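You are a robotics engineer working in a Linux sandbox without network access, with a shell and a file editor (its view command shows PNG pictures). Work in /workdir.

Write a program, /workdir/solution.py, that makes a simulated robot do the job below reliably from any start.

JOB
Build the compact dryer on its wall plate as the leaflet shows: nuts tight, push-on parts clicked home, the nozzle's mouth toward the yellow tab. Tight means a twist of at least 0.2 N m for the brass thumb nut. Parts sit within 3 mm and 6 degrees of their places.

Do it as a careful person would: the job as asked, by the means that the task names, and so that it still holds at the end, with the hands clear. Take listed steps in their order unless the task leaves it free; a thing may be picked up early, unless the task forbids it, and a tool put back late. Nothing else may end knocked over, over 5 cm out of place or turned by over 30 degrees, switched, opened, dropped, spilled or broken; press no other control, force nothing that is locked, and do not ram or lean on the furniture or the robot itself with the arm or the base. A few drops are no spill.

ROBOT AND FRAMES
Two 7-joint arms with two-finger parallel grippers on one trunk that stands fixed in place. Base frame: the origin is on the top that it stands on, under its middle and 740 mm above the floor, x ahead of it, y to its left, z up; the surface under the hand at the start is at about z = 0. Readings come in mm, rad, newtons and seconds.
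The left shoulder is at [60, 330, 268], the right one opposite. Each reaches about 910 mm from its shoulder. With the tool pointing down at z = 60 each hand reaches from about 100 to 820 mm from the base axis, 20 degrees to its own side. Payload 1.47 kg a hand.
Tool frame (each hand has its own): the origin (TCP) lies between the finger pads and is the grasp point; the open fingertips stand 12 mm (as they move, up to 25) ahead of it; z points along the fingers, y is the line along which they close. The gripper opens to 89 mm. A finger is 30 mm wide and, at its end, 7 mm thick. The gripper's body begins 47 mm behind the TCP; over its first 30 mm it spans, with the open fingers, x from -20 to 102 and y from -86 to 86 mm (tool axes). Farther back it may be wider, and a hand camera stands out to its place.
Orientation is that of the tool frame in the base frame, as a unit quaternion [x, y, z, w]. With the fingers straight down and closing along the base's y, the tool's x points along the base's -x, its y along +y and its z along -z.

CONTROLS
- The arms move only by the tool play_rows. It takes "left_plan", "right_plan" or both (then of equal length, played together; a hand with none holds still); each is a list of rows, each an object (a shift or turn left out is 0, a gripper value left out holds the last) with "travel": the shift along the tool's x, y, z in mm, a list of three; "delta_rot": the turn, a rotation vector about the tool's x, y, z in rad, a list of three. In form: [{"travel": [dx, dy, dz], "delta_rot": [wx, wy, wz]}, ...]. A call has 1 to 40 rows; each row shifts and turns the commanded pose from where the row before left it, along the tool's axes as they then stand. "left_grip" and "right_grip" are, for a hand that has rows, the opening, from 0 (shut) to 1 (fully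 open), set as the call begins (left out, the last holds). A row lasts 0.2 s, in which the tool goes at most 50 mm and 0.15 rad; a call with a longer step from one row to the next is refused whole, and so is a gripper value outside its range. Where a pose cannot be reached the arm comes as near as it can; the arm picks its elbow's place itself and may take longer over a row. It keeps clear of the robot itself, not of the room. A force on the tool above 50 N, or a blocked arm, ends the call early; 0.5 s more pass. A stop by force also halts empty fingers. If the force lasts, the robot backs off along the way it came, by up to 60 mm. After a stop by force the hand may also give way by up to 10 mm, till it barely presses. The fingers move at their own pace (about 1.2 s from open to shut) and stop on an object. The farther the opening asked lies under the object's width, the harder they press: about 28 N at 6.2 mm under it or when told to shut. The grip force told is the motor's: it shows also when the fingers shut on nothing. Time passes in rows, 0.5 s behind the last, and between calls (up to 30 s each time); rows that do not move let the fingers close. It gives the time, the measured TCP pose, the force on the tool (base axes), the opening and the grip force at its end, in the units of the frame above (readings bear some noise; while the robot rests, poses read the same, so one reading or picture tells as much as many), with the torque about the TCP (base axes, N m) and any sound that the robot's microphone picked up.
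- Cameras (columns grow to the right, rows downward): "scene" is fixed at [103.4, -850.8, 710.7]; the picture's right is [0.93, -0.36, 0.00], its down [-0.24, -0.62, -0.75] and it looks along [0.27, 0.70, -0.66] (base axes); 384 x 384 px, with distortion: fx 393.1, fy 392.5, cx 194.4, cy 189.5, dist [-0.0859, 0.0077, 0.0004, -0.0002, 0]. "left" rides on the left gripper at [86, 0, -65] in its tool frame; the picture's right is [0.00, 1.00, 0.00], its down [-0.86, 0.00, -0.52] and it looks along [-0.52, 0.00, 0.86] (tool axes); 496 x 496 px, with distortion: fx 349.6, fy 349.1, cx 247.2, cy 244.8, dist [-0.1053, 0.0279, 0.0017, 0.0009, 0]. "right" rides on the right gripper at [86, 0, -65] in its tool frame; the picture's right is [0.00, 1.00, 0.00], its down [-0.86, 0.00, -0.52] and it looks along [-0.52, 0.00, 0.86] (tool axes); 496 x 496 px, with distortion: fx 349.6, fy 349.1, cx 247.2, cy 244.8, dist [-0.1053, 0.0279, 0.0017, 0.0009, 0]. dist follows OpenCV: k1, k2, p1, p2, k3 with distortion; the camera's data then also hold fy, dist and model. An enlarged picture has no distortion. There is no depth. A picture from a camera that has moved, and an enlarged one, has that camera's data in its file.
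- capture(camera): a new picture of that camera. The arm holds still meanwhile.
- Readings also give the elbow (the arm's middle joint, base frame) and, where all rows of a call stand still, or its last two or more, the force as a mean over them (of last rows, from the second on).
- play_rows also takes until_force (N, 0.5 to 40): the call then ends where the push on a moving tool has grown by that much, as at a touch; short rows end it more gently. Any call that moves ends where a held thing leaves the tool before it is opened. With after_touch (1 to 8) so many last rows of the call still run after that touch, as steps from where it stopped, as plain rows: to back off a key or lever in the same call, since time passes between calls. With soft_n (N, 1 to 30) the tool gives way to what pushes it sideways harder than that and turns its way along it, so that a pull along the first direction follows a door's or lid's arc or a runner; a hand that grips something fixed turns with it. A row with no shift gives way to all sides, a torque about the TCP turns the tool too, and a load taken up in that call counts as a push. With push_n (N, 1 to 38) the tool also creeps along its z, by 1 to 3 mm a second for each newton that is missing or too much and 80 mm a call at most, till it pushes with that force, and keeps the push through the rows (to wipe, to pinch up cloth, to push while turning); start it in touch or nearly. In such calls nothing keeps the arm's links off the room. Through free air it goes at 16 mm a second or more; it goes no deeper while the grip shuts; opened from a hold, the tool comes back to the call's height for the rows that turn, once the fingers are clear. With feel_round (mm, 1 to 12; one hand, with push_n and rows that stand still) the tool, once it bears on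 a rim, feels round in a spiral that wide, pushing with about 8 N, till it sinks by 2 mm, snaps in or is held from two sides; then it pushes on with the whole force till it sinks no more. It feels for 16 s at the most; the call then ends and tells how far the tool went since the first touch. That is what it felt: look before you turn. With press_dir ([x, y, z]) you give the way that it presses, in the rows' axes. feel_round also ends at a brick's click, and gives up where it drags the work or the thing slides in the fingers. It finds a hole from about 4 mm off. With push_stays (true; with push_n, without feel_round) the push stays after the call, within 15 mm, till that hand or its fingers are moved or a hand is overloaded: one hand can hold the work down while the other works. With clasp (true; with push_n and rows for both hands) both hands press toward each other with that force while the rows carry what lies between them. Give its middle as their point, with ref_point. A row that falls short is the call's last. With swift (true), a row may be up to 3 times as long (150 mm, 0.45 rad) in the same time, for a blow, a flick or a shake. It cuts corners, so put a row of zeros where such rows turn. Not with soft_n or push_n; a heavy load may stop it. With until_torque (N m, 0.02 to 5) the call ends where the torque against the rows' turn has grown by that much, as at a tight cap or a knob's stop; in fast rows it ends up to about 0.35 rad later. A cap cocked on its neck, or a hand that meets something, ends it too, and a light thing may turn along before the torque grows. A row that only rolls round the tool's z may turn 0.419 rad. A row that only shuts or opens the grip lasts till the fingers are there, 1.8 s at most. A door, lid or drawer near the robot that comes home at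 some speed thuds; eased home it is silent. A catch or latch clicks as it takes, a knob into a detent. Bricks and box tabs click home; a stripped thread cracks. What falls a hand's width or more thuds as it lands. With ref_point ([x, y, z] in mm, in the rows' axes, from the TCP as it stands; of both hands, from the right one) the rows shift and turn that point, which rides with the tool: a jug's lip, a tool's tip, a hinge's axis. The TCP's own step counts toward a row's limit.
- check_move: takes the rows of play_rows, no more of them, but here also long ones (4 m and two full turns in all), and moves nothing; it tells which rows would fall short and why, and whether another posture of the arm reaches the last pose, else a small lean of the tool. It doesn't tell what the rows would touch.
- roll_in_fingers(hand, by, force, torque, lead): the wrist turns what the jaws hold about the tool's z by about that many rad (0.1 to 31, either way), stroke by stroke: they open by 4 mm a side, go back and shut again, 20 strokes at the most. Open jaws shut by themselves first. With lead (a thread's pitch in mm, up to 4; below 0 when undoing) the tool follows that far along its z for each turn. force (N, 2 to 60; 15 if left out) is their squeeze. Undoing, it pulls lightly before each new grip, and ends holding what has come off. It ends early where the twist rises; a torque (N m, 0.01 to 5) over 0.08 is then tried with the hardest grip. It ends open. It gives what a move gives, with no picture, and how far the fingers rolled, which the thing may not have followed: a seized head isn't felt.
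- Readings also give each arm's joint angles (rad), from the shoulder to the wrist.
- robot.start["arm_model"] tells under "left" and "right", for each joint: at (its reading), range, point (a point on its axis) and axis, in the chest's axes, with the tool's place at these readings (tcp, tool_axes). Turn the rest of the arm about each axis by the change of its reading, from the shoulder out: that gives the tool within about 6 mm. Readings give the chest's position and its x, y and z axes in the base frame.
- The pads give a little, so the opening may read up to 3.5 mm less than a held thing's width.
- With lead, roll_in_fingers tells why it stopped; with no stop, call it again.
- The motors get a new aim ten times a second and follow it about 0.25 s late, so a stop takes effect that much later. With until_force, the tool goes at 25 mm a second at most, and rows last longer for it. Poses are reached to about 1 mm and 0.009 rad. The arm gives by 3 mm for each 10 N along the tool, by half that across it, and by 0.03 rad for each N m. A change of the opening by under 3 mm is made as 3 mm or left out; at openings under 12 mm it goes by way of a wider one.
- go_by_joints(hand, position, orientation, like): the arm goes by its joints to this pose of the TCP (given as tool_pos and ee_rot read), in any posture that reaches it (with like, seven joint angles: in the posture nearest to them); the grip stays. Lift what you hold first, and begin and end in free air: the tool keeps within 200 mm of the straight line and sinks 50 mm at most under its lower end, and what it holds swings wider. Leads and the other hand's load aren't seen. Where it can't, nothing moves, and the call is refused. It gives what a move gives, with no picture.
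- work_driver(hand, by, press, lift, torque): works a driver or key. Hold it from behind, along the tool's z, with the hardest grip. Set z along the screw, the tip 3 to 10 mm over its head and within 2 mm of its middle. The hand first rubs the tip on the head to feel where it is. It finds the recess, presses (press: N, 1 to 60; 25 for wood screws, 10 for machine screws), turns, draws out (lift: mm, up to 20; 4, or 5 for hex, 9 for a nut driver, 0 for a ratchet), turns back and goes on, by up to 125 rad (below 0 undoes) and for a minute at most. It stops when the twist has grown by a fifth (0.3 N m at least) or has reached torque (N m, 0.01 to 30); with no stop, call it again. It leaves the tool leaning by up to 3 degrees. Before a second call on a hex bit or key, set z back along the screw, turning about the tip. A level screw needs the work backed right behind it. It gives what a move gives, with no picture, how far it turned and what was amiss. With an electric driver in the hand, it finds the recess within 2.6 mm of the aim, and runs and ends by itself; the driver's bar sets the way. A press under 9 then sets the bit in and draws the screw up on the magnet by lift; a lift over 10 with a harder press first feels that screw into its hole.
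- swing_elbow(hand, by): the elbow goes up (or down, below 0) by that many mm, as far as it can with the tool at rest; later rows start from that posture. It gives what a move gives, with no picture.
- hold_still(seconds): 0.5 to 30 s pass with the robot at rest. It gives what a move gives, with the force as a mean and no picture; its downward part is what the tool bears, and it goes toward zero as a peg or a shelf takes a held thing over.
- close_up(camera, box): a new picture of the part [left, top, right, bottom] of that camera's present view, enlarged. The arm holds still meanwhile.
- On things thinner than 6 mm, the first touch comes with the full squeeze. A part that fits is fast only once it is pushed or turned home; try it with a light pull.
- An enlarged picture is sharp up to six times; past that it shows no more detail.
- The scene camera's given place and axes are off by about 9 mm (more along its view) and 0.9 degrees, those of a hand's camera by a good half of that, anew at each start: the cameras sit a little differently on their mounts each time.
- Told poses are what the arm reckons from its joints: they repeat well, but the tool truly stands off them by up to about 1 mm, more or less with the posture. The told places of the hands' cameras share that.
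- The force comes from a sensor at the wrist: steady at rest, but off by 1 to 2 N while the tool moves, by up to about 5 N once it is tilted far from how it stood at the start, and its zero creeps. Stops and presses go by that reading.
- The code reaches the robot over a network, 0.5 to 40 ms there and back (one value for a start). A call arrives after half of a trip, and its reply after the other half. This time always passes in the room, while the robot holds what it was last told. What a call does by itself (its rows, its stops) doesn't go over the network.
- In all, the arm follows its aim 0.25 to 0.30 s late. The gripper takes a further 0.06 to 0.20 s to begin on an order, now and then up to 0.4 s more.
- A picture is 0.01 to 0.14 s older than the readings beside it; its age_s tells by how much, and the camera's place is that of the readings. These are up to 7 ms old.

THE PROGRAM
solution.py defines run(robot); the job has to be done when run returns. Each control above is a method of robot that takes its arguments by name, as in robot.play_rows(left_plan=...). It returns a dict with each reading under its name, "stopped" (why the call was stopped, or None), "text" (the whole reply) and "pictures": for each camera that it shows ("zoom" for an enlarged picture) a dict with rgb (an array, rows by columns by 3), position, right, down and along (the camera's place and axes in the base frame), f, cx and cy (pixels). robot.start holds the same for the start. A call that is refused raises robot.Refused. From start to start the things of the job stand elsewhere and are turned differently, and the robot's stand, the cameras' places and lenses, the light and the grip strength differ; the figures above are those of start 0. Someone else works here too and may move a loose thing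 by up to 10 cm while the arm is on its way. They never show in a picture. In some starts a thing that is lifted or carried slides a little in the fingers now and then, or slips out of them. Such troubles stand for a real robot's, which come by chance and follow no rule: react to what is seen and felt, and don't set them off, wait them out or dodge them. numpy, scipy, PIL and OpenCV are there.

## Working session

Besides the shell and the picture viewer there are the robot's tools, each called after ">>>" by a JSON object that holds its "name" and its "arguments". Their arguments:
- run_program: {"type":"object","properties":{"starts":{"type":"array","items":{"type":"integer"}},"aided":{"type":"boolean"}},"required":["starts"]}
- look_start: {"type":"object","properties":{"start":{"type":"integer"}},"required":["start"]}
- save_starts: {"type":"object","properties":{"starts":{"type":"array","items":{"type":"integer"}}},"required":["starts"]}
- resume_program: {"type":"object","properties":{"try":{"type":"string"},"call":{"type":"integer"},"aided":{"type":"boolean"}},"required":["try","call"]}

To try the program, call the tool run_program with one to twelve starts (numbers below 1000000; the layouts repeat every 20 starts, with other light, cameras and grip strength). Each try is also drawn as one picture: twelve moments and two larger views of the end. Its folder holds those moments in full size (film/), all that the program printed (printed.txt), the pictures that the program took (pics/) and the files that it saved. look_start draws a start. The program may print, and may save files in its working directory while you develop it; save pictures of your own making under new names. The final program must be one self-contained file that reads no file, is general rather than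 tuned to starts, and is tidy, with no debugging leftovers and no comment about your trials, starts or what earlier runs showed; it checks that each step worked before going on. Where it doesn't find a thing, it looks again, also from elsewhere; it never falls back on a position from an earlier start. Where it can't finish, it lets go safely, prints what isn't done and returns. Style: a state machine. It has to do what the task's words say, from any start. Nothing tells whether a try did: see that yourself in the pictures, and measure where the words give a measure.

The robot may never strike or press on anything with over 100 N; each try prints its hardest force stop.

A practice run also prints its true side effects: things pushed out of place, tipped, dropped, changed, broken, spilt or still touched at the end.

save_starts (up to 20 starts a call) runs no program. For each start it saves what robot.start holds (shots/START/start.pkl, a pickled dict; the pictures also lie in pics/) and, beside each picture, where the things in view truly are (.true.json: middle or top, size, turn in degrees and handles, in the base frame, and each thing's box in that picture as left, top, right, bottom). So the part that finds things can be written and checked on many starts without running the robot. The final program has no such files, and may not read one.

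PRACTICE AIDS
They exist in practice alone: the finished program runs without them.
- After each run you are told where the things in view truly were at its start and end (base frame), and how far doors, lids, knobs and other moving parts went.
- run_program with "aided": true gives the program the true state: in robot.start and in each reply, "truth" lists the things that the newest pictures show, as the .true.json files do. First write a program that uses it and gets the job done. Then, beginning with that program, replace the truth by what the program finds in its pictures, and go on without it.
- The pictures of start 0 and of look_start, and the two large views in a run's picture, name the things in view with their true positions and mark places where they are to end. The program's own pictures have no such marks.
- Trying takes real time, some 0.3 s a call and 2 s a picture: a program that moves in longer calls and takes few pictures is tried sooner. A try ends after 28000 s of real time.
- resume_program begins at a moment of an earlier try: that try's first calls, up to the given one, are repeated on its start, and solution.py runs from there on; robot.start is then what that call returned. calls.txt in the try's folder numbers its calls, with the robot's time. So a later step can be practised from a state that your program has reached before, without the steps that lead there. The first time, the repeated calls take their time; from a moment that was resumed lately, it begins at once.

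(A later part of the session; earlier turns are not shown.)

>>> {"name": "run_program", "arguments": {"starts": [160,161,162,163,164,165,166,177,178,179]}}

```text
start 160: the program ran to its end; ended at 1700 s after 828 calls; force stops 0; side effects: none; picture: runs/042_start160/film.png
truly, at the start (base frame, mm): white capacitor middle [221.0, 101.0, 26.0], turned 28.0 degrees; fan motor middle [200.0, -96.0, 27.0], turned -135.0 degrees; black fan housing middle [416.0, -355.0, 30.0], turned -86.0 degrees; blue timer middle [449.0, -188.0, 14.0], turned -110.0 degrees; green terminal block middle [269.0, -299.0, 8.0], turned -158.0 degrees; red fuse carrier middle [319.0, 163.0, 7.0], turned 101.0 degrees; orange fan middle [261.0, -195.0, 11.0], turned 77.0 degrees; brass thumb nut middle [160.0, -446.0, 10.0], turned -14.0 degrees; brass thumb nut middle [175.0, -338.0, 10.0], turned -63.0 degrees; yellow air filter middle [346.0, -515.0, 9.0], turned 54.0 degrees; brown heater middle [451.0, 199.0, 20.0], turned 18.0 degrees; white dryer cover middle [488.0, 377.0, 56.0], turned -75.0 degrees; air nozzle middle [214.0, 234.0, 21.0], turned 109.0 degrees; teal button cap middle [150.0, 157.0, 10.0], turned 5.0 degrees; dryer wall plate middle [357.0, -10.0, 41.0], turned -90.0 degrees; dryer leaflet middle [633.0, -42.0, 133.0], turned -88.0 degrees
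truly, at the end (base frame, mm): white dryer cover middle [365.0, -10.0, 60.0], turned -90.0 degrees; air nozzle middle [312.0, -10.0, 122.0], turned -89.0 degrees; teal button cap middle [317.0, 48.0, 111.0], turned -21.0 degrees; white valve head middle [415.0, 590.0, 26.0], turned -90.0 degrees; blue valve knob middle [330.0, 627.0, 8.0], turned -90.0 degrees; white valve head middle [415.0, 540.0, 26.0], turned -90.0 degrees; blue valve knob middle [330.0, 559.0, 8.0], turned -90.0 degrees
The dryer is built.

start 161: the program ran to its end; ended at 1219 s after 623 calls; force stops 0; side effects: none; picture: runs/042_start161/film.png
truly, at the start (base frame, mm): white capacitor middle [257.0, -357.0, 26.0], turned -9.0 degrees; fan motor middle [436.0, -439.0, 27.0], turned -138.0 degrees; black fan housing middle [491.0, -670.0, 30.0], turned 95.0 degrees; blue timer middle [510.0, -532.0, 14.0], turned 47.0 degrees; green terminal block middle [320.0, -446.0, 8.0], turned -50.0 degrees; red fuse carrier middle [356.0, 15.0, 7.0], turned 145.0 degrees; orange fan middle [377.0, -553.0, 11.0], turned -173.0 degrees; brass thumb nut middle [472.0, -350.0, 10.0], turned -34.0 degrees; brass thumb nut middle [495.0, -230.0, 10.0], turned -161.0 degrees; yellow air filter middle [80.0, -508.0, 9.0], turned -159.0 degrees; white dryer cover middle [581.0, 128.0, 56.0], turned -166.0 degrees; air nozzle middle [144.0, 47.0, 21.0], turned -74.0 degrees; teal button cap middle [349.0, -49.0, 10.0], turned -164.0 degrees; dryer leaflet middle [639.0, -260.0, 133.0], turned -90.0 degrees; dryer wall plate middle [357.0, -210.0, 41.0], turned -90.0 degrees
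truly, at the end (base frame, mm): white dryer cover middle [365.0, -209.0, 60.0], turned -90.0 degrees; air nozzle middle [312.0, -209.0, 122.0], turned -88.0 degrees; teal button cap middle [317.0, -151.0, 111.0], turned 152.0 degrees; manifold board middle [327.0, 760.0, 18.0], turned -90.0 degrees
The dryer is built.

start 162: the program ran to its end; ended at 1265 s after 641 calls; force stops 0; side effects: none; picture: runs/042_start162/film.png
truly, at the start (base frame, mm): white capacitor middle [511.0, 184.0, 26.0], turned -77.0 degrees; fan motor middle [424.0, -438.0, 27.0], turned -150.0 degrees; black fan housing middle [473.0, -243.0, 30.0], turned 88.0 degrees; blue timer middle [454.0, -125.0, 14.0], turned -93.0 degrees; green terminal block middle [236.0, -228.0, 8.0], turned 68.0 degrees; red fuse carrier middle [186.0, 235.0, 7.0], turned 7.0 degrees; brass thumb nut middle [499.0, 49.0, 10.0], turned 143.0 degrees; brass thumb nut middle [500.0, -340.0, 10.0], turned -91.0 degrees; yellow air filter middle [356.0, -208.0, 9.0], turned 71.0 degrees; brown heater middle [432.0, 261.0, 39.0], turned -81.0 degrees; white dryer cover middle [480.0, 430.0, 56.0], turned 126.0 degrees; air nozzle middle [258.0, 437.0, 21.0], turned 157.0 degrees; teal button cap middle [325.0, 179.0, 10.0], turned -91.0 degrees; dryer wall plate middle [357.0, 40.0, 41.0], turned -90.0 degrees; dryer leaflet middle [641.0, -30.0, 133.0], turned -90.0 degrees
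truly, at the end (base frame, mm): white dryer cover middle [365.0, 41.0, 60.0], turned -90.0 degrees; air nozzle middle [312.0, 41.0, 121.0], turned -89.0 degrees; teal button cap middle [317.0, 99.0, 111.0], turned -113.0 degrees; blue valve knob middle [330.0, 609.0, 8.0], turned -90.0 degrees
The dryer is built.

start 163: the program ran to its end; ended at 1289 s after 639 calls; force stops 0; side effects: none; picture: runs/042_start163/film.png
truly, at the start (base frame, mm): white capacitor middle [463.0, 4.0, 26.0], turned -5.0 degrees; fan motor middle [484.0, -474.0, 27.0], turned -146.0 degrees; black fan housing middle [398.0, -322.0, 30.0], turned -84.0 degrees; blue timer middle [108.0, -9.0, 14.0], turned -86.0 degrees; green terminal block middle [393.0, -493.0, 8.0], turned -43.0 degrees; red fuse carrier middle [311.0, 139.0, 7.0], turned 127.0 degrees; orange fan middle [212.0, -339.0, 11.0], turned -167.0 degrees; brass thumb nut middle [91.0, -187.0, 10.0], turned 179.0 degrees; brass thumb nut middle [74.0, -109.0, 10.0], turned 7.0 degrees; yellow air filter middle [268.0, -199.0, 9.0], turned 32.0 degrees; brown heater middle [280.0, 388.0, 20.0], turned -85.0 degrees; white dryer cover middle [447.0, 320.0, 56.0], turned -5.0 degrees; air nozzle middle [142.0, 99.0, 21.0], turned -79.0 degrees; teal button cap middle [401.0, 173.0, 10.0], turned 16.0 degrees; dryer leaflet middle [589.0, -60.0, 133.0], turned -90.0 degrees; dryer wall plate middle [307.0, -10.0, 41.0], turned -90.0 degrees
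truly, at the end (base frame, mm): white dryer cover middle [315.0, -10.0, 60.0], turned -90.0 degrees; air nozzle middle [262.0, -10.0, 121.0], turned -91.0 degrees; teal button cap middle [267.0, 48.0, 111.0], turned -16.0 degrees; white valve head middle [365.0, 640.0, 26.0], turned -90.0 degrees; white valve head middle [365.0, 690.0, 26.0], turned -90.0 degrees; white valve head middle [365.0, 590.0, 26.0], turned -90.0 degrees; white valve head middle [365.0, 540.0, 26.0], turned -90.0 degrees; blue valve knob middle [450.0, 660.0, 8.0], turned -90.0 degrees; blue valve knob middle [280.0, 559.0, 8.0], turned -90.0 degrees; green flow limiter middle [205.0, 590.0, 9.0], turned -90.0 degrees
The dryer is built.

start 164: the program ran to its end; ended at 1373 s after 678 calls; force stops 0; side effects: none; picture: runs/042_start164/film.png
truly, at the start (base frame, mm): white capacitor middle [185.0, -217.0, 26.0], turned -143.0 degrees; fan motor middle [158.0, 31.0, 27.0], turned 1.0 degrees; black fan housing middle [425.0, -209.0, 30.0], turned 4.0 degrees; blue timer middle [483.0, -56.0, 14.0], turned -81.0 degrees; green terminal block middle [237.0, -63.0, 8.0], turned -157.0 degrees; red fuse carrier middle [559.0, 444.0, 7.0], turned 130.0 degrees; orange fan middle [298.0, -161.0, 11.0], turned -27.0 degrees; brass thumb nut middle [380.0, -76.0, 10.0], turned -41.0 degrees; brass thumb nut middle [169.0, -102.0, 10.0], turned 30.0 degrees; yellow air filter middle [524.0, -310.0, 9.0], turned -67.0 degrees; brown heater middle [502.0, 205.0, 20.0], turned 177.0 degrees; white dryer cover middle [397.0, 353.0, 56.0], turned -87.0 degrees; air nozzle middle [203.0, 378.0, 21.0], turned 142.0 degrees; teal button cap middle [247.0, 254.0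, 10.0], turned -22.0 degrees; dryer wall plate middle [357.0, 90.0, 41.0], turned -90.0 degrees; dryer leaflet middle [646.0, 63.0, 133.0], turned -90.0 degrees
truly, at the end (base frame, mm): white dryer cover middle [364.0, 90.0, 60.0], turned -90.0 degrees; air nozzle middle [311.0, 90.0, 121.0], turned -89.0 degrees; teal button cap middle [317.0, 148.0, 111.0], turned -42.0 degrees; white valve head middle [415.0, 640.0, 26.0], turned -90.0 degrees; white valve head middle [415.0, 690.0, 26.0], turned -90.0 degrees
The dryer is built.

start 165: the program ran to its end; ended at 1428 s after 713 calls; force stops 0; side effects: none; picture: runs/042_start165/film.png
truly, at the start (base frame, mm): white capacitor middle [360.0, -114.0, 26.0], turned -167.0 degrees; fan motor middle [75.0, -118.0, 27.0], turned -129.0 degrees; black fan housing middle [464.0, -250.0, 30.0], turned -90.0 degrees; blue timer middle [179.0, 38.0, 14.0], turned -4.0 degrees; green terminal block middle [480.0, -124.0, 8.0], turned 92.0 degrees; red fuse carrier middle [84.0, 128.0, 7.0], turned 23.0 degrees; orange fan middle [359.0, -211.0, 11.0], turned -38.0 degrees; brass thumb nut middle [165.0, -223.0, 10.0], turned 64.0 degrees; brass thumb nut middle [440.0, -353.0, 10.0], turned 36.0 degrees; yellow air filter middle [233.0, -364.0, 9.0], turned -162.0 degrees; brown heater middle [429.0, 200.0, 20.0], turned 156.0 degrees; white dryer cover middle [516.0, 421.0, 56.0], turned 143.0 degrees; air nozzle middle [275.0, 277.0, 21.0], turned 147.0 degrees; teal button cap middle [505.0, 130.0, 10.0], turned 103.0 degrees; dryer leaflet middle [642.0, 38.0, 133.0], turned -88.0 degrees; dryer wall plate middle [357.0, 40.0, 41.0], turned -90.0 degrees
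truly, at the end (base frame, mm): white dryer cover middle [366.0, 41.0, 60.0], turned -90.0 degrees; air nozzle middle [313.0, 41.0, 122.0], turned -89.0 degrees; teal button cap middle [318.0, 99.0, 111.0], turned 9.0 degrees; white valve head middle [415.0, 640.0, 26.0], turned -90.0 degrees; white valve head middle [415.0, 690.0, 26.0], turned -90.0 degrees; white valve head middle [415.0, 590.0, 26.0], turned -90.0 degrees; blue valve knob middle [330.0, 677.0, 8.0], turned -90.0 degrees; white valve head middle [415.0, 740.0, 26.0], turned -90.0 degrees; blue valve knob middle [330.0, 609.0, 8.0], turned -90.0 degrees; green flow limiter middle [255.0, 640.0, 9.0], turned -90.0 degrees; orange flow limiter middle [255.0, 690.0, 9.0], turned -90.0 degrees; blue valve knob middle [330.0, 745.0, 8.0], turned -90.0 degrees; orange flow limiter middle [255.0, 590.0, 9.0], turned -90.0 degrees; green flow limiter middle [255.0, 740.0, 9.0], turned -90.0 degrees
The dryer is built.

start 166: the program ran to its end; ended at 1751 s after 894 calls; force stops 0; side effects: none; picture: runs/042_start166/film.png
truly, at the start (base frame, mm): white capacitor middle [245.0, 10.0, 26.0], turned -171.0 degrees; fan motor middle [134.0, 85.0, 27.0], turned 68.0 degrees; black fan housing middle [424.0, -195.0, 30.0], turned -94.0 degrees; blue timer middle [333.0, 21.0, 14.0], turned -173.0 degrees; green terminal block middle [511.0, 183.0, 8.0], turned -95.0 degrees; red fuse carrier middle [324.0, 415.0, 7.0], turned -15.0 degrees; orange fan middle [328.0, -142.0, 11.0], turned -180.0 degrees; brass thumb nut middle [400.0, 2.0, 10.0], turned 152.0 degrees; brass thumb nut middle [194.0, -115.0, 10.0], turned 48.0 degrees; yellow air filter middle [267.0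, -282.0, 9.0], turned -156.0 degrees; brown heater middle [639.0, 411.0, 20.0], turned 15.0 degrees; white dryer cover middle [442.0, 586.0, 56.0], turned 173.0 degrees; air nozzle middle [333.0, 356.0, 21.0], turned -91.0 degrees; teal button cap middle [196.0, 381.0, 10.0], turned -7.0 degrees; dryer wall plate middle [357.0, 190.0, 41.0], turned -90.0 degrees; dryer leaflet middle [649.0, 156.0, 133.0], turned -90.0 degrees
truly, at the end (base frame, mm): white dryer cover middle [365.0, 190.0, 60.0], turned -90.0 degrees; air nozzle middle [312.0, 190.0, 121.0], turned -89.0 degrees; teal button cap middle [317.0, 248.0, 111.0], turned -102.0 degrees; white valve head middle [415.0, 740.0, 26.0], turned -90.0 degrees
The dryer is built.

start 177: the program ran to its end; ended at 1483 s after 755 calls; force stops 0; side effects: none; picture: runs/042_start177/film.png
truly, at the start (base frame, mm): white capacitor middle [452.0, 52.0, 26.0], turned 157.0 degrees; fan motor middle [67.0, -171.0, 27.0], turned -142.0 degrees; black fan housing middle [397.0, -189.0, 30.0], turned -99.0 degrees; blue timer middle [368.0, -60.0, 14.0], turned -141.0 degrees; green terminal block middle [87.0, -66.0, 8.0], turned -142.0 degrees; orange fan middle [167.0, -253.0, 11.0], turned -137.0 degrees; brass thumb nut middle [144.0, 76.0, 10.0], turned 101.0 degrees; brass thumb nut middle [84.0, -247.0, 10.0], turned -34.0 degrees; yellow air filter middle [479.0, -346.0, 9.0], turned -22.0 degrees; brown heater middle [411.0, 320.0, 20.0], turned -128.0 degrees; white dryer cover middle [404.0, 508.0, 56.0], turned 177.0 degrees; air nozzle middle [301.0, 300.0, 21.0], turned 79.0 degrees; teal button cap middle [164.0, 162.0, 10.0], turned -5.0 degrees; dryer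 leaflet middle [589.0, 40.0, 133.0], turned -90.0 degrees; dryer wall plate middle [307.0, 90.0, 41.0], turned -90.0 degrees
truly, at the end (base frame, mm): white dryer cover middle [315.0, 90.0, 60.0], turned -90.0 degrees; air nozzle middle [262.0, 90.0, 121.0], turned -89.0 degrees; teal button cap middle [266.0, 148.0, 111.0], turned 15.0 degrees; blue valve knob middle [280.0, 659.0, 8.0], turned -90.0 degrees; orange flow limiter middle [205.0, 640.0, 9.0], turned -90.0 degrees
The dryer is built.

start 178: the program ran to its end; ended at 1555 s after 813 calls; force stops 0; side effects: none; picture: runs/042_start178/film.png
truly, at the start (base frame, mm): white capacitor middle [88.0, 6.0, 26.0], turned 53.0 degrees; fan motor middle [239.0, -189.0, 27.0], turned 1.0 degrees; black fan housing middle [375.0, -268.0, 30.0], turned -53.0 degrees; blue timer middle [437.0, -112.0, 21.0], turned -98.0 degrees; green terminal block middle [453.0, 27.0, 8.0], turned 47.0 degrees; red fuse carrier middle [167.0, 111.0, 7.0], turned -113.0 degrees; orange fan middle [218.0, -326.0, 11.0], turned -137.0 degrees; brass thumb nut middle [66.0, -215.0, 10.0], turned -18.0 degrees; brass thumb nut middle [274.0, -127.0, 10.0], turned -162.0 degrees; yellow air filter middle [551.0, -346.0, 9.0], turned 172.0 degrees; brown heater middle [534.0, 242.0, 20.0], turned 168.0 degrees; white dryer cover middle [351.0, 425.0, 56.0], turned -5.0 degrees; air nozzle middle [163.0, 472.0, 21.0], turned -19.0 degrees; teal button cap middle [350.0, 240.0, 10.0], turned -4.0 degrees; dryer wall plate middle [307.0, 40.0, 41.0], turned -90.0 degrees; dryer leaflet middle [591.0, -25.0, 133.0], turned -91.0 degrees
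truly, at the end (base frame, mm): white dryer cover middle [315.0, 40.0, 60.0], turned -91.0 degrees; air nozzle middle [262.0, 41.0, 122.0], turned -92.0 degrees; teal button cap middle [268.0, 99.0, 111.0], turned -41.0 degrees; white valve head middle [365.0, 640.0, 26.0], turned -90.0 degrees; white valve head middle [365.0, 690.0, 26.0], turned -90.0 degrees; white valve head middle [365.0, 590.0, 26.0], turned -90.0 degrees; white valve head middle [365.0, 740.0, 26.0], turned -90.0 degrees; blue valve knob middle [280.0, 677.0, 8.0], turned -90.0 degrees; blue valve knob middle [280.0, 609.0, 8.0], turned -90.0 degrees; blue valve knob middle [450.0, 710.0, 8.0], turned -90.0 degrees; orange flow limiter middle [205.0, 590.0, 9.0], turned -90.0 degrees
The dryer is built.

start 179: the program ran to its end; ended at 1618 s after 815 calls; force stops 1, the hardest at 50 N; side effects: none; picture: runs/042_start179/film.png
truly, at the start (base frame, mm): white capacitor middle [331.0, -255.0, 26.0], turned -74.0 degrees; fan motor middle [216.0, -246.0, 27.0], turned -32.0 degrees; black fan housing middle [520.0, -415.0, 30.0], turned 177.0 degrees; blue timer middle [258.0, 143.0, 14.0], turned 170.0 degrees; red fuse carrier middle [230.0, 243.0, 7.0], turned -148.0 degrees; orange fan middle [352.0, -390.0, 11.0], turned -138.0 degrees; brass thumb nut middle [191.0, -152.0, 10.0], turned -74.0 degrees; brass thumb nut middle [443.0, -282.0, 10.0], turned 32.0 degrees; yellow air filter middle [231.0, -423.0, 9.0], turned 178.0 degrees; brown heater middle [431.0, 122.0, 20.0], turned 155.0 degrees; white dryer cover middle [490.0, 289.0, 56.0], turned 179.0 degrees; teal button cap middle [325.0, -175.0, 10.0], turned 169.0 degrees; dryer leaflet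 middle [593.0, -64.0, 133.0], turned -91.0 degrees; dryer wall plate middle [307.0, -10.0, 41.0], turned -90.0 degrees
truly, at the end (base frame, mm): white dryer cover middle [315.0, -9.0, 60.0], turned -90.0 degrees; air nozzle middle [262.0, -10.0, 122.0], turned -89.0 degrees; teal button cap middle [267.0, 48.0, 111.0], turned 168.0 degrees; blue valve knob middle [280.0, 559.0, 8.0], turned -90.0 degrees
The dryer is built.
```

```bash
cd /workdir && ls runs/042_start179 runs/042_start179/film && cat runs/042_start179/printed.txt | head; head -c 1500 runs/042_start179/calls.txt; echo; grep -n -i -E "stop|force" runs/042_start179/calls.txt | cut -c1-200 | head -20
```

```text
runs/042_start179:
calls.txt
film
film.png
pics
printed.txt
solution.py

runs/042_start179/film:
00_0s.png
01_39s.png
02_88s.png
03_130s.png
04_207s.png
05_309s.png
06_527s.png
07_744s.png
08_952s.png
09_1148s.png
10_1440s.png
11_1618s.png
The dryer is built.
1 2.1 s play_rows
2 3.5 s play_rows
3 7.0 s go_by_joints
4 10.3 s go_by_joints
5 10.4 s check_move
6 13.1 s play_rows
7 15.9 s play_rows
8 15.9 s capture
9 17.7 s check_move
10 19.8 s play_rows
11 19.8 s capture
12 19.9 s check_move
13 21.3 s play_rows
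14 21.3 s close_up
15 21.3 s check_move
16 24.2 s play_rows
17 24.2 s close_up
18 24.3 s check_move
19 27.3 s play_rows
20 27.3 s close_up
21 27.4 s check_move
22 30.9 s play_rows
23 34.2 s play_rows
24 34.2 s close_up
25 34.3 s check_move
26 37.2 s play_rows
27 37.2 s close_up
28 39.3 s check_move
29 42.6 s play_rows
30 45.9 s play_rows
31 45.9 s check_move
32 49.1 s play_rows
33 52.0 s play_rows
34 52.0 s close_up
35 52.0 s capture
36 52.1 s check_move
37 55.0 s play_rows
38 55.0 s close_up
39 55.1 s check_move
40 58.2 s play_rows
41 58.2 s close_up
42 58.3 s check_move
43 61.8 s play_rows
44 65.1 s play_rows
45 65.1 s close_up
46 65.2 s check_move
47 68.2 s play_rows
48 69.7 s swing_elbow
49 69.7 s close_up
50 71.7 s check_move
51 74.6 s play_rows
52 77.5 s play_rows
53 80.5 s play_rows
54 80.5 s capture
55 80.7 s close_up
56 81.2 s close_up
57 81.7 s close_up
58 82.7 s close_up
59 83.8 s close_up
60 84.5 s check_move
61 86.9 s play_rows
62 86.9 s capture
63 87.0 s close_up
64 87.6 s close_up
65 88.4 s close_up
66 89.1 s close_up
67 89.6 s close_up
68 90.2 s check_move
69 93.0 s play_rows
70 95.7 s play_rows
71 98.7 s go_by_joints
72 98.7 s check_move
73 101.4 s play_rows
74 104.1 s play_rows
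75 104.1 s capture
76 104.3 s cl
```

View /workdir/runs/042_start179/film.png

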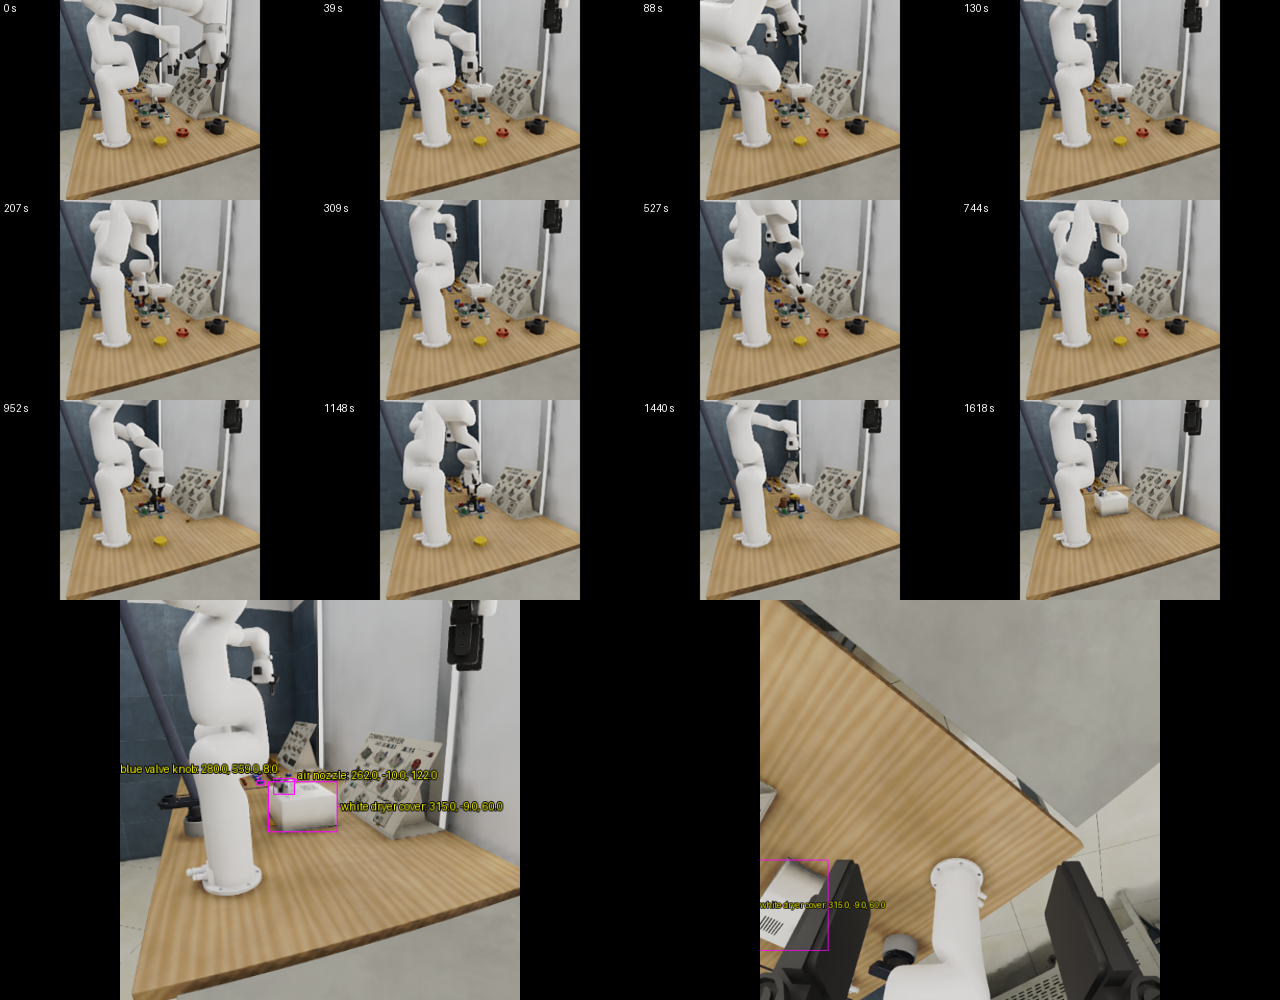

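```bash
cd /workdir && cat src/h_job.py
```

```text
# ---------------------------------------------------------------------------
# What is known of the table, and how the hands look at it
# ---------------------------------------------------------------------------

SURVEY_HEIGHT = 520
SURVEY_SPOTS = [(340, 165), (340, -165), (340, 495), (340, -495), (200, 0), (500, 330), (500, -330), (480, 0),
                (220, 560), (220, -560), (480, 600), (480, -600), (230, 200), (230, -200)]
# How far the station reaches to each side of the plate, and how far from its target a hunt looks.
STATION_LEFT, STATION_RIGHT = 460, 550
CLOSE_HUNT, WIDE_HUNT = 20, 125


class Workplace:
    """The two arms, of which one works while the other waits aside, and the things on the table."""

    def __init__(self, robot):
        self.arms = [Arm(robot, side) for side in ("left", "right")]
        self.body = Thing("robot", robot_shape([arm.chain.base for arm in self.arms]))
        self.body.pose = np.eye(4)
        self.plate, self.leaflet = Assembly("wall plate", plate_shape()), Thing("leaflet", leaflet_shape())
        self.parts = dryer_parts()
        self.bare = set()
        self.plate_seen_by = None

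    def things(self, *ignored):
        return [(thing.shape, thing.pose) for thing in (self.body, self.plate, self.leaflet, *self.parts)
                if thing.pose is not None and thing not in ignored]

    def room(self, *ignored):
        return Room(self.things(*ignored))

    def missing(self, surety=0.0):
        """The loose parts whose place isn't known, or not that surely."""
        return [part for part in self.parts if not part.fitted and (part.pose is None or part.surety < surety)]

    def free_spots(self, part):
        """Bare spots of the table within easy reach, those with the most room for the part first."""
        room, middle, rated = self.room(part), self.plate.pose[:3, 3], []
        distances = cv2.distanceTransform(np.uint8(room.heights(2) < 2), cv2.DIST_L2, 3)
        for cell in self.bare:
            spot = np.array([*cell, 0.0])
            reach = min(np.linalg.norm(spot[:2] - arm.chain.base) for arm in self.arms)
            if 170 < spot[0] < 480 and reach > 255 and np.linalg.norm(spot - middle) < 400:
                space = distances[tuple((spot[:2] - Room.CORNER).astype(int))]
                rated.append((min(space, 130) - 0.1 * np.linalg.norm(spot - middle), space, spot))
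        spots = []
        for _, space, spot in sorted(rated, key=lambda entry: -entry[0]):
            if space > 50 and len(spots) < 10 and all(np.linalg.norm(spot - other) > 60 for other in spots):
                spots.append(spot)
        return spots

    def travel(self, arm, goal, room, then=()):
        """Bring an empty hand to the goal, the other one out of its way first. Tells whether that could be done."""
        if self.arm.cramped():
            self.arm.unwind()
        poses = arm.route(arm.aim, goal, room)
        if poses is None:
            return False
        if arm is not self.arm and not self.arm.parked:
            self.park()
        self.arm = arm
        return arm.travel(poses, then)

    def park(self):
        arm = self.arm
        if not self.travel(arm, arm.chain.aside, self.room()) or abs(arm.joints[2]) > 1 or arm.cramped():
            arm.unwind()
        arm.parked = True

    def visit(self, target, distance, slant, rolls=(0, 60, -60, 120, -120)):
        """Bring a hand's camera to look at the target. Tells whether that could be done."""
        target, room = np.asarray(target, float), self.room()
        effort = {arm: np.linalg.norm(target[:2] - arm.chain.base) - 120 * (arm is self.arm) for arm in self.arms}
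        for arm, roll in itertools.product(sorted(self.arms, key=effort.get), rolls):
            facing = heading(target[:2] - arm.chain.base) + 180 + roll
            if self.travel(arm, viewpoint(target, distance, slant, facing), room):
                if arm.width < FULL_OPENING - 5:
                    arm.grip(FULL_OPENING)
                return True
        return False

    def overview(self):
        """A wide picture from the working hand, and its colours."""
        view = self.arm.look()
        if view.wood is None:
            view.wood = self.arm.wood = wood_colour(view)
        return view, colour_map(view)

    def close_look(self, thing, pose, margin=10):
        corners = place(pose, thing.shape.corners())
        around = brick(*zip(corners.min(0) - margin, corners.max(0) + margin))
        return self.arm.look(around, self.things(thing))

    def note_bare_table(self, view, labels):
        cells = np.array([(x, y, 0) for x in range(100, 600, 20) for y in range(-800, 801, 20)])
        pixels = view.project(cells)
        cells, pixels = cells[view.contains(pixels)], pixels[view.contains(pixels)].astype(int)
        space = cv2.distanceTransform(np.uint8(labels == 0), cv2.DIST_L2, 3)[pixels[:, 1], pixels[:, 0]]
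        self.bare.update((x, y) for x, y, _ in cells[space * view.eye[2] / view.focal > 35])

    def forget_moved_parts(self, view, labels):
        """Give up the places of the parts that should be in the picture, but where it shows bare table."""
        for part in self.parts:
            if part.pose is not None and view.contains(view.project(part.middle()), 20):
                outline = silhouette(view, [(part.shape, part.pose)])
                if np.mean(labels[outline] == 0) > 0.8:
                    log("moved?", part.name)  #DEV
                    part.last_seen, part.pose = part.middle(), None

    def look_for_parts(self, strictly):
        """Take a wide picture, and try the missing parts, resting as usual, on each patch that nothing accounts for.

        Returns the patches that are left, each as a part that it may be and its place.
        """
        view, labels = self.overview()
        self.note_bare_table(view, labels)
        self.forget_moved_parts(view, labels)
        left = []
        for spot in spots(view, labels, self.things()):
            middle = view.on_level(spot.pixel, 0.4 * min(spot.girth, 140)) * (1, 1, 0)
            likely = [part for part in self.missing(CERTAIN) if 0.5 < spot.girth / part.girth < 1.65
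                      and spot.share(part.colours) > 0.6 and spot.share(part.colours[:1]) > 0.15]
            on_station = middle[0] > 0 and -STATION_RIGHT < middle[1] - self.plate.pose[1, 3] < STATION_LEFT
            if likely and spot.stands_alone and np.linalg.norm(middle - self.plate.pose[:3, 3]) < 700:
                size = max(part.size for part in likely) * 0.7 + 10
                close = self.arm.look(middle + brick((-size, size), (-size, size), (0, 40)), self.things())
                fits = []
                for part in sorted(likely, key=lambda part: part.pose is not None):
                    pose, agreed = locate(part.shape, [close], part.rests, middle)
                    fits.append((part.belief(close, pose, agreed), pose, part))
                    show("rec", close, [(part.shape, pose)])  #DEV
                belief, pose, part = best_first(fits)[0]
                needed = PLAUSIBLE if on_station and not strictly else CERTAIN
                if belief > (needed if part.pose is None else max(needed, part.surety)):
                    part.pose, part.surety = pose, belief
                elif on_station:
                    left += [(part, middle + 25 * Z, CLOSE_HUNT) for part in likely]
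        return left

    def hiding_places(self):
        """For each lost part, the places near where it was last seen at which other things might hide it."""
        middle = place(self.plate.pose, 25 * Z)
        for part in self.missing():
            if part.last_seen is not None:
                distance = np.linalg.norm((part.last_seen - middle)[:2])
                if distance < 280:
                    yield part, middle, WIDE_HUNT
                if distance > 120:
                    yield part, part.last_seen * (1, 1, 0) + 25 * Z, WIDE_HUNT

    def look_round(self, target, box, distance):
        """Pictures of the box from above and from the two sides from which the least of the target is hidden."""
        def hidden(roll):
            facing = heading(target[:2] - self.arm.chain.base) + 180 + roll
            eye = (viewpoint(target, distance, 24, facing) @ CAMERA)[:3, 3]
            points = target + 8 * BALL + 6 * Z
            return sum(shape.hides(place(invert(pose), points), place(invert(pose), eye)).sum()
                       for shape, pose in self.things())

        views, rolls = [], [0, 60, -60, 120, -120]
        for slant in (0, 24, 24):
            if self.visit(target, distance, slant, rolls):
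                views.append(self.arm.look(box, self.things()))
            taken = self.arm.chain.describe(self.arm.pose)[3] if slant else np.inf
            rolls = sorted((roll for roll in range(-135, 136, 15) if abs(roll - taken) > 70),
                           key=lambda roll: hidden(roll) + abs(abs(roll) - 75) / 30)
        return views

    def hunt(self, part, target, spread):
        """Look for a part that may lie any way within spread of the target; a wide hunt leads to a close one."""
        wide = spread > CLOSE_HUNT
        reach = spread + part.size / 2
        heights = np.arange(25, self.plate.shape.corners()[:, 2].max() + part.size / 2, 55) if wide else target[2:]
        middles = [np.r_[target[:2], height] for height in heights]
        box = brick(*zip(target[:2] - reach, target[:2] + reach), (heights[0] - 25, heights[-1] + 10))
        views = self.look_round(np.mean(middles, axis=0), box, 260 + spread)
        if len(views) < 2:
            return
        if wide and np.linalg.norm((target - self.plate.pose[:3, 3])[:2]) < 50 and not part.hides_plate:
            self.sight_plate(views)
        views = [view.searched_for(coloured(colour_map(view), part.colours), self.things()) for view in views]
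        keep_hunt(self, part, views, middles, spread)  #DEV
        pose, merit = locate_anyhow(part, views, middles, spread)
        log("hunted", part.name, merit, place(pose, part.centre), pose[:3, 2], part.at_rest(pose))  #DEV
        for view in views: show("hunt", view, [(part.shape, pose)])  #DEV
        twins = [self.plate.pose @ other.seat for other in self.parts if other.fitted and other.name == part.name]
        if any(gap(pose, twin)[0] < 8 for twin in twins):
            return
        if wide and merit > 0.4:
            self.hunt(part, place(pose, part.centre), CLOSE_HUNT)
        elif merit > 0.62:
            part.pose = fit(part.shape, views, part.nearest_rest(pose))[0] if part.at_rest(pose) else pose

    def sight_plate(self, views, in_front=()):
        """Find the plate again, with all that is fitted on it, in these pictures (the widest one first)."""
        plate = self.plate
        for view in views:
            view.blockers[1:] = [*in_front, *self.things(plate, self.body, self.leaflet)]
        plate.pose = shift(z=-plate.pose[2, 3]) @ plate.pose
        pose, agreed = track(plate.shape, views, plate.pose, 4, NEARBY)
        if agreed < 0.5:
            guesses = [plate.pose @ turn(Z, yaw) for yaw in range(-10, 11)]
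            ranked = best_first(scan(plate.shape, views[0], guesses, 1.2, 25))
            fits = [track(plate.shape, views, guess, 4, 2 * NEARBY) for _, guess in ranked[:3]]
            pose, agreed = max([(pose, agreed), *fits], key=lambda entry: entry[1])
        if agreed < 0.7:
            pose, agreed = settle(plate.shape, views, (pose, agreed), NEARBY)
        log("base", agreed, (pose - plate.pose)[:3, 3], heading(pose[:3, 0]), pose[:3, 3])  #DEV
        for view in views: show("base", view, [(plate.shape, pose)])  #DEV
        self.plate_seen_by = self.arm if agreed > 0.42 else None
        if self.plate_seen_by is None:
            raise Setback("the plate is not where it was")
        plate.pose = pose


# ---------------------------------------------------------------------------
# The job, as a state machine: each state is a method that returns the next state
# ---------------------------------------------------------------------------

PATIENCE = 40
# Roll from the arm's own heading, slant and distance.
CALIBRATION_VIEWS = [(0, 10, 400), (-60, 34, 290), (-130, 18, 270), (60, 36, 340), (130, 22, 280), (90, 20, 260),
                     (-90, 20, 300), (30, 30, 280)]
NUT_TORQUE, NUT_PITCH = 0.3, 1.0
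# A push-on part that is this near to its place, and well past the rim of its socket, rests on the catch.
CATCH = 6.5


class Job(Workplace):
    def __init__(self, robot):
        super().__init__(robot)
        self.part, self.transfer, self.held, self.stroke = None, None, None, None
        self.failed_picks, self.uncalibrated = [], list(self.arms)
        self.patience, self.trouble = PATIENCE, None

    def run(self):
        """Each pick and each setback costs patience, and each fitted part restores it."""
        state = self.start
        while state:
            log("STATE", state.__name__, self.part and self.part.name)  #DEV
            try:
                state = state()
            except Setback as setback:
                log("SETBACK", setback)  #DEV
                self.patience, self.trouble = self.patience - 2, setback
                state = self.recover if self.patience > -8 else self.report

    def belief_needed(self):
        """After a few setbacks with one part, a poorer picture of it has to do."""
        return PLAUSIBLE if self.patience > PATIENCE - 12 else DOUBTFUL

    # -- getting to know the table

    def start(self):
        for arm in self.arms:
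            arm.rise(380)
        for arm in reversed(self.arms):
            arm.unwind()
        return self.find_plate

    def find_plate(self):
        plate = self.plate
        for spot in ([] if plate.pose is None else [plate.pose[:2, 3]]) + SURVEY_SPOTS:
            if self.visit((*spot, 0), SURVEY_HEIGHT, 0):
                view, labels = self.overview()
                for patch in spots(view, labels, self.things(plate)):
                    if 120 < patch.girth < 260:
                        pose, agreed = locate(plate.shape, [view], [(np.eye(4), 360)], view.on_level(patch.pixel, 0))
                        log("plate", agreed, pose[:3, 3])  #DEV
                        if agreed > 0.48 and view.contains(view.project(pose[:3, 3]), 60):
                            plate.pose, self.plate_seen_by = pose, self.arm
                            return self.find_leaflet if self.leaflet.pose is None else self.calibrate_cameras
        raise Setback("the plate was not found")

    def find_leaflet(self):
        """The leaflet stands behind the plate; it is the one thing tall enough to be in a hand's way."""
        leaflet = self.leaflet
        leaflet.pose = behind = self.plate.pose @ shift(x=180)
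        for aside in (0, 120, -120):
            if self.visit(place(behind, (-130, aside, 0)), SURVEY_HEIGHT, 0):
                view = self.arm.look()
                guesses = [behind @ turn(Z, yaw) for yaw in range(-12, 13)]
< truncated lines 285-383 >
...):
        """Press lightly on the part's top and draw it into the open."""
        arm, (tool, way) = self.arm, self.stroke
        self.lose_sight()
        arm.move(tool @ shift(z=-10))
        if arm.feel(17 * tool[:3, 2], 3, stride=1.5):
            rows = rows_through(arm.aim, straight(arm.aim, shift(*way) @ arm.aim, 6))
            arm.play(rows, push_n=4, press_dir=(-arm.aim[2, :3]).tolist())
            self.part.last_seen += way
        return self.back_off

    def approach(self, transfer, room):
        """Bring the hand over the part, if the whole transfer can be done. Tells whether it can."""
        arm, part = transfer.arm, transfer.part
        pick, put = part.pose @ transfer.grip, transfer.goal @ transfer.grip
        if any(arm is other and np.all(np.less(gap(pick, pose), (10, 25))) for other, pose in self.failed_picks):
            return False
        onward = transfer.planned_route(room)
        if onward is None:
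            return False
        if transfer.final and part.hides_plate and self.plate_seen_by is not arm:
            if not self.travel(arm, shift(z=HOVER) @ put, self.room()):
                return False
            self.sight_plate([arm.look()])
        return self.travel(arm, pick @ shift(z=-HOVER), self.room(), then=[[pick], onward, [put]])

    def inspect(self):
        """See that the part is still there and lies as was thought, and just where."""
        part, before = self.part, self.part.pose
        view = self.close_look(part, before, 15)
        pose, agreed = track(part.shape, [view], before, 5, ON_TABLE if part.at_rest(before) else ASKEW)
        if part.at_rest(before):
            fresh, fresh_agreed = locate(part.shape, [view], part.rests, part.middle() * (1, 1, 0))
            log("inspect evidence", evidence(part.shape, [view], pose), evidence(part.shape, [view], fresh), gap(pose, fresh))  #DEV
            if evidence(part.shape, [view], fresh) > evidence(part.shape, [view], pose) + 3:
                pose, agreed = fresh, fresh_agreed
        pose = part.nearest_alike(pose, before)
        distance, angle = gap(pose, before)
        log("inspect", distance, angle)  #DEV
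        as_thought = distance < 8 and angle < 8
        agreed = max(agreed, fit(part.shape, [view], pose, NEARBY, (2, 1.2, 0.8))[1])
        show("insp", view, [(part.shape, pose)])  #DEV
        if part.belief(view, pose, agreed) < (self.belief_needed() if as_thought else CERTAIN):
            self.lose_sight()
            raise Setback(f"the {part.name} is not where it was")
        part.pose = pose
        return self.grasp if as_thought else self.choose

    def grasp(self):
        arm, part, transfer = self.arm, self.part, self.transfer
        tool = part.pose @ transfer.grip
        arm.move(tool @ shift(z=-40), width=transfer.opening)
        met = arm.feel(tool[:3, 3] - arm.aim[:3, 3], 6)
        view = self.close_look(part, part.pose)
        pose, agreed = max(fit(part.shape, [view], part.pose, NEARBY, (3, 2, 1.2, 0.8)),
                           track(part.shape, [view], part.pose, 3, NEARBY), key=lambda entry: entry[1])
        if met or part.belief(view, pose, agreed) < DOUBTFUL:
            show("grasp", view, [(part.shape, pose)])  #DEV
            self.lose_sight()
            raise Setback("the fingers met something on their way down" if met else f"the {part.name} has moved")
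        log("grasp off", agreed, (invert(arm.pose) @ pose - invert(transfer.grip))[:3, 3])  #DEV
        transfer.origin, pose = part.pose, part.nearest_alike(pose, part.pose)
        arm.grip(max(transfer.width - 12, 0))
        if not self.holding():
            self.lose_sight()
            raise Setback(f"the fingers did not close on the {part.name}")
        self.held, part.pose = part.squared_up(invert(arm.pose) @ pose, invert(transfer.grip), transfer.width), None
        return self.try_pull if transfer.final and gap(pose, transfer.goal)[0] < 8 else self.carry

    def holding(self):
        return -5 < self.arm.width - self.transfer.width < 2.5

    def lose_sight(self):
        self.part.last_seen, self.part.pose = self.part.middle(), None

    def try_pull(self):
        """Lift a part off the plate gently; if it is fast there already, it stays."""
        low = self.arm.aim
        if self.arm.feel(6 * Z, 5, stride=1) and self.holding():
            self.arm.move(low)
            self.part.fast = True
            return self.tighten if self.part.thread else self.release
        return self.carry

    # -- carrying it

    def carry(self):
        arm, room = self.arm, self.room()
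        for lowest in (0, 2, 4):
            if arm.travel(self.transfer.carrying(arm.aim, self.held, room, ALL_LEVELS[lowest:])):
                return self.align if self.transfer.final else self.set_down
        raise Cornered(f"there is no way to carry the {self.part.name}")

    def measure_hold(self):
        """See how the part sits in the fingers; returns the picture and how well it bears that out."""
        arm, part = self.arm, self.part
        if not self.holding():
            raise Setback(f"the {part.name} has slipped out of the fingers")
        view = self.close_look(part, arm.pose @ self.held, 14)
        del view.blockers[1:]
        held, agreed = part.in_fingers(view, arm.pose, self.held)
        show("hold", view, [(part.shape, arm.pose @ held)])  #DEV
        if agreed > DOUBTFUL * part.clarity:
            self.held = held
        return view, agreed / part.clarity

    def set_down(self):
        arm, part, transfer = self.arm, self.part, self.transfer
        self.measure_hold()
        arm.move(shift(z=10) @ transfer.goal @ invert(self.held))
        arm.feel(-20 * Z, 2.5, stride=1.5)
        arm.grip(transfer.width + 16)
        part.pose, self.held = part.nearest_rest(transfer.goal), None
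        arm.move(arm.pose @ shift(z=-HOVER))
        return self.survey

    # -- fitting it

    def sight_seat(self, views, in_front=()):
        """Find the plate again; the part's goal follows it."""
        seat = invert(self.plate.pose) @ self.transfer.goal
        self.sight_plate(views, in_front)
        self.transfer.goal = self.plate.pose @ seat

    def align(self):
        """See the held part and what it goes on in the same pictures, and bring it right over its seat."""
        arm, part, transfer = self.arm, self.part, self.transfer
        for _ in range(4):
            view, belief = self.measure_hold()
            if belief < self.belief_needed():
                raise Setback(f"it can't be seen how the {part.name} sits in the fingers")
            if not part.hides_plate:
                self.sight_seat([arm.look(), view], [(part.shape, arm.pose @ self.held)])
            goal = shift(z=part.entry + 4) @ transfer.goal @ invert(self.held)
            distance, angle = gap(goal, arm.pose)
            arm.move(goal)
            if distance < 3 and angle < 2:
                break
        if part.name in OFFSET: arm.move(shift(*OFFSET[part.name]) @ goal)  #DEV
        return self.insert

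    def height_over_seat(self):
        return (self.arm.pose @ self.held - self.transfer.goal)[2, 3]

    def insert(self):
        """Lower the part till it touches; where it stops short, feel round in widening circles."""
        arm, part, transfer = self.arm, self.part, self.transfer
        above, arm.heard_snap = arm.aim, False
        on_catch = min(CATCH, part.entry - 5)
        for radius in (0, 0.8, 1.6, 2.4, 3.2):
            if radius:
                arm.wiggle(radius, 6)
            arm.feel(-(self.height_over_seat() + 3) * Z, 4, stride=2)
            log("touch", radius, self.height_over_seat(), arm.force, (arm.pose - above)[:2, 3])  #DEV
            if not self.holding():
                raise Setback(f"the {part.name} has slipped out of the fingers")
            if self.height_over_seat() < part.thread + (on_catch if part.click and radius else 2.8):
                return self.tighten if part.thread else self.push
        arm.move(shift(z=(above - arm.pose)[2, 3] + 4) @ arm.pose, stride=10)
        transfer.tries += 1
        if transfer.tries > 1 or part.hides_plate:
            self.plate_seen_by = None
            raise Setback(f"the {part.name} did not find its seat")
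        return self.align

    def push(self):
        self.arm.feel(-(self.height_over_seat() + 9) * Z, 18 if self.part.click else 10, stride=1.5)
        self.part.fast = self.arm.heard_snap
        log("pushed", self.height_over_seat(), self.arm.force)  #DEV
        return self.release

    def tighten(self):
        """Take the nut afresh, with the wrist's axis on the stud's, and run it down till the twist is reached."""
        arm, part, transfer = self.arm, self.part, self.transfer
        upright = frame((arm.pose @ self.held)[:3, 3], transfer.goal[:3, :3])
        arm.grip(transfer.width + 10)
        part.pose, self.held = upright, None
        arm.move(upright @ transfer.grip)
        for _ in range(5):
            arm.call("roll_in_fingers", hand=arm.side, by=31, force=15, torque=NUT_TORQUE, lead=NUT_PITCH)
            if arm.stopped:
                break
        part.fast = "torque asked" in arm.stopped
        return self.release

    def release(self):
        arm, part, transfer = self.arm, self.part, self.transfer
        arm.grip(transfer.width + 8)
        part.pose, self.held = transfer.goal, None
        arm.move(shift(z=45) @ arm.pose)
        return self.press if part.click and not part.fast else self.verify

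    def press(self):
        """Push the part home with the shut fingers on its top."""
        arm, part, transfer = self.arm, self.part, self.transfer
        top = place(transfer.goal, (0, 0, part.click))
        above = frame(top + (fingertip(0) + 20) * Z, (transfer.goal @ transfer.grip)[:3, :3])
        arm.move(above)
        arm.grip(0)
        for force in (33, 40):
            arm.move(shift(z=-14) @ above)
            arm.feel(-24 * Z, force, stride=1.5)
            log("press", force, arm.pose[2, 3] - fingertip(0) - top[2])  #DEV
            if arm.heard_snap:
                break
        part.fast = arm.heard_snap
        arm.move(shift(z=10) @ above)
        return self.verify

    def verify(self):
        """The part is fitted if it has clicked or taken the twist where it should, and is seen in its seat."""
        arm, part, transfer = self.arm, self.part, self.transfer
        arm.grip(FULL_OPENING)
        view = arm.look()
        if not part.hides_plate:
            self.sight_seat([view])
        view.blockers[1:] = self.things(part)
        pose, agreed = fit(part.shape, [view], transfer.goal, SEATED, (2.5, 1.6, 1.2, 0.8))
        loose, better = max((fit(part.shape, [view], shift(z=height) @ transfer.goal, ANYHOW, (5, 3, 2, 1.2, 0.8))
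                             for height in (0, part.entry / 2, part.entry)), key=lambda entry: entry[1])
        log("verify", agreed, (pose - transfer.goal)[:3, 3], np.degrees(rotvec_of(pose @ invert(transfer.goal))), "loose", better, (loose - transfer.goal)[:3, 3], np.degrees(rotvec_of(loose @ invert(transfer.goal))), part.fast)  #DEV
        show("ver", view, [(part.shape, pose)])  #DEV
        if better > agreed + 0.15:
            pose, agreed = loose, better
        to_centre = shift(*part.centre)
        distance, angle = gap(part.nearest_alike(pose, transfer.goal) @ to_centre, transfer.goal @ to_centre)
        seen_home = agreed > 0.35 and distance < 3.5 and angle < 8
        if not (part.fast if part.click else seen_home and (part.fast or not part.thread)):
            part.last_seen, part.pose = part.middle(), pose if agreed > 0.35 else None
            raise Setback(f"the {part.name} is not home")
        part.pose, part.fitted = None, True
        self.plate.take_in(part)
        self.patience, self.failed_picks = PATIENCE, []
        checkpoint(self)  #DEV
        return self.choose

    # -- when something went wrong, and the end

    def recover(self):
        """Get clear of whatever is near the fingers; a part that is still held goes back on the table."""
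        arm, part = self.arm, self.part
        if self.held is not None:
            arm.grip(max(self.transfer.width - 12, 0))
            if self.holding():
                return self.step_aside if isinstance(self.trouble, Cornered) else self.put_back
            part.last_seen, self.held = place(arm.pose @ self.held, part.centre), None
            self.failed_picks.pop()
        return self.back_off

    def step_aside(self):
        """Try the carry again from a little way off."""
        self.transfer.sidesteps += 1
        if self.transfer.sidesteps < 4 and self.arm.sidestep(self.room(), place(self.held, self.part.skin)):
            return self.carry
        return self.put_back

    def put_back(self):
        arm, part, transfer = self.arm, self.part, self.transfer
        here, room = arm.pose @ self.held, self.room()
        if gap(here, transfer.origin)[0] > 5 and self.patience > -4:
            rest = part.resting(frame(axes=part.nearest_rest(here)[:3, :3]))
            goals = [shift(*spot) @ rest for spot in self.free_spots(part)]
            transfer.final = False
            for transfer.goal in [transfer.origin] + goals if part.at_rest(transfer.origin) else goals:
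                if arm.travel(transfer.carrying(arm.aim, self.held, room)):
                    return self.set_down
        arm.feel(-(place(here, part.skin)[:, 2].min() + 5) * Z, 2.5)
        part.last_seen, self.held = place(arm.pose @ self.held, part.centre), None
        return self.back_off

    def back_off(self):
        """Draw the hand back the way that it points, or else up, or else any way that is free."""
        arm = self.arm
        if self.transfer is not None and arm.width < self.transfer.width + 6:
            arm.grip(max(arm.width, self.transfer.width) + 8)
        upright = arm.chain.compose(arm.chain.describe(arm.pose) * (1, 1, 1, 1, 0, 0) + (0, 0, 120, 0, 0, 0))
        outward = shift(60, arm.chain.base[1] / 4) @ upright
        for goal in (arm.pose @ shift(z=-HOVER), shift(z=HOVER) @ arm.pose, upright, outward):
            if arm.pose[2, 3] < 250 and arm.can_follow([straight(arm.pose, goal)]):
                arm.play(rows_through(arm.pose, straight(arm.pose, goal)))
                break
        else:
            if isinstance(self.trouble, Cornered) or arm.pose[2, 3] < 250:
                arm.sidestep(self.room())
        return self.survey if self.patience > 0 else self.finish

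    def finish(self):
        if not self.arm.parked:
            self.park()
        return self.report

    def report(self):
        undone = [part.name for part in self.parts if not part.fitted]
        print(f"Not fitted: {', '.join(undone)} ({self.trouble})." if undone else "The dryer is built.")


def run(robot):
    robot = Spy(robot)  #DEV
    job = Job(robot)
    resume(job)  #DEV
    job.run()
```

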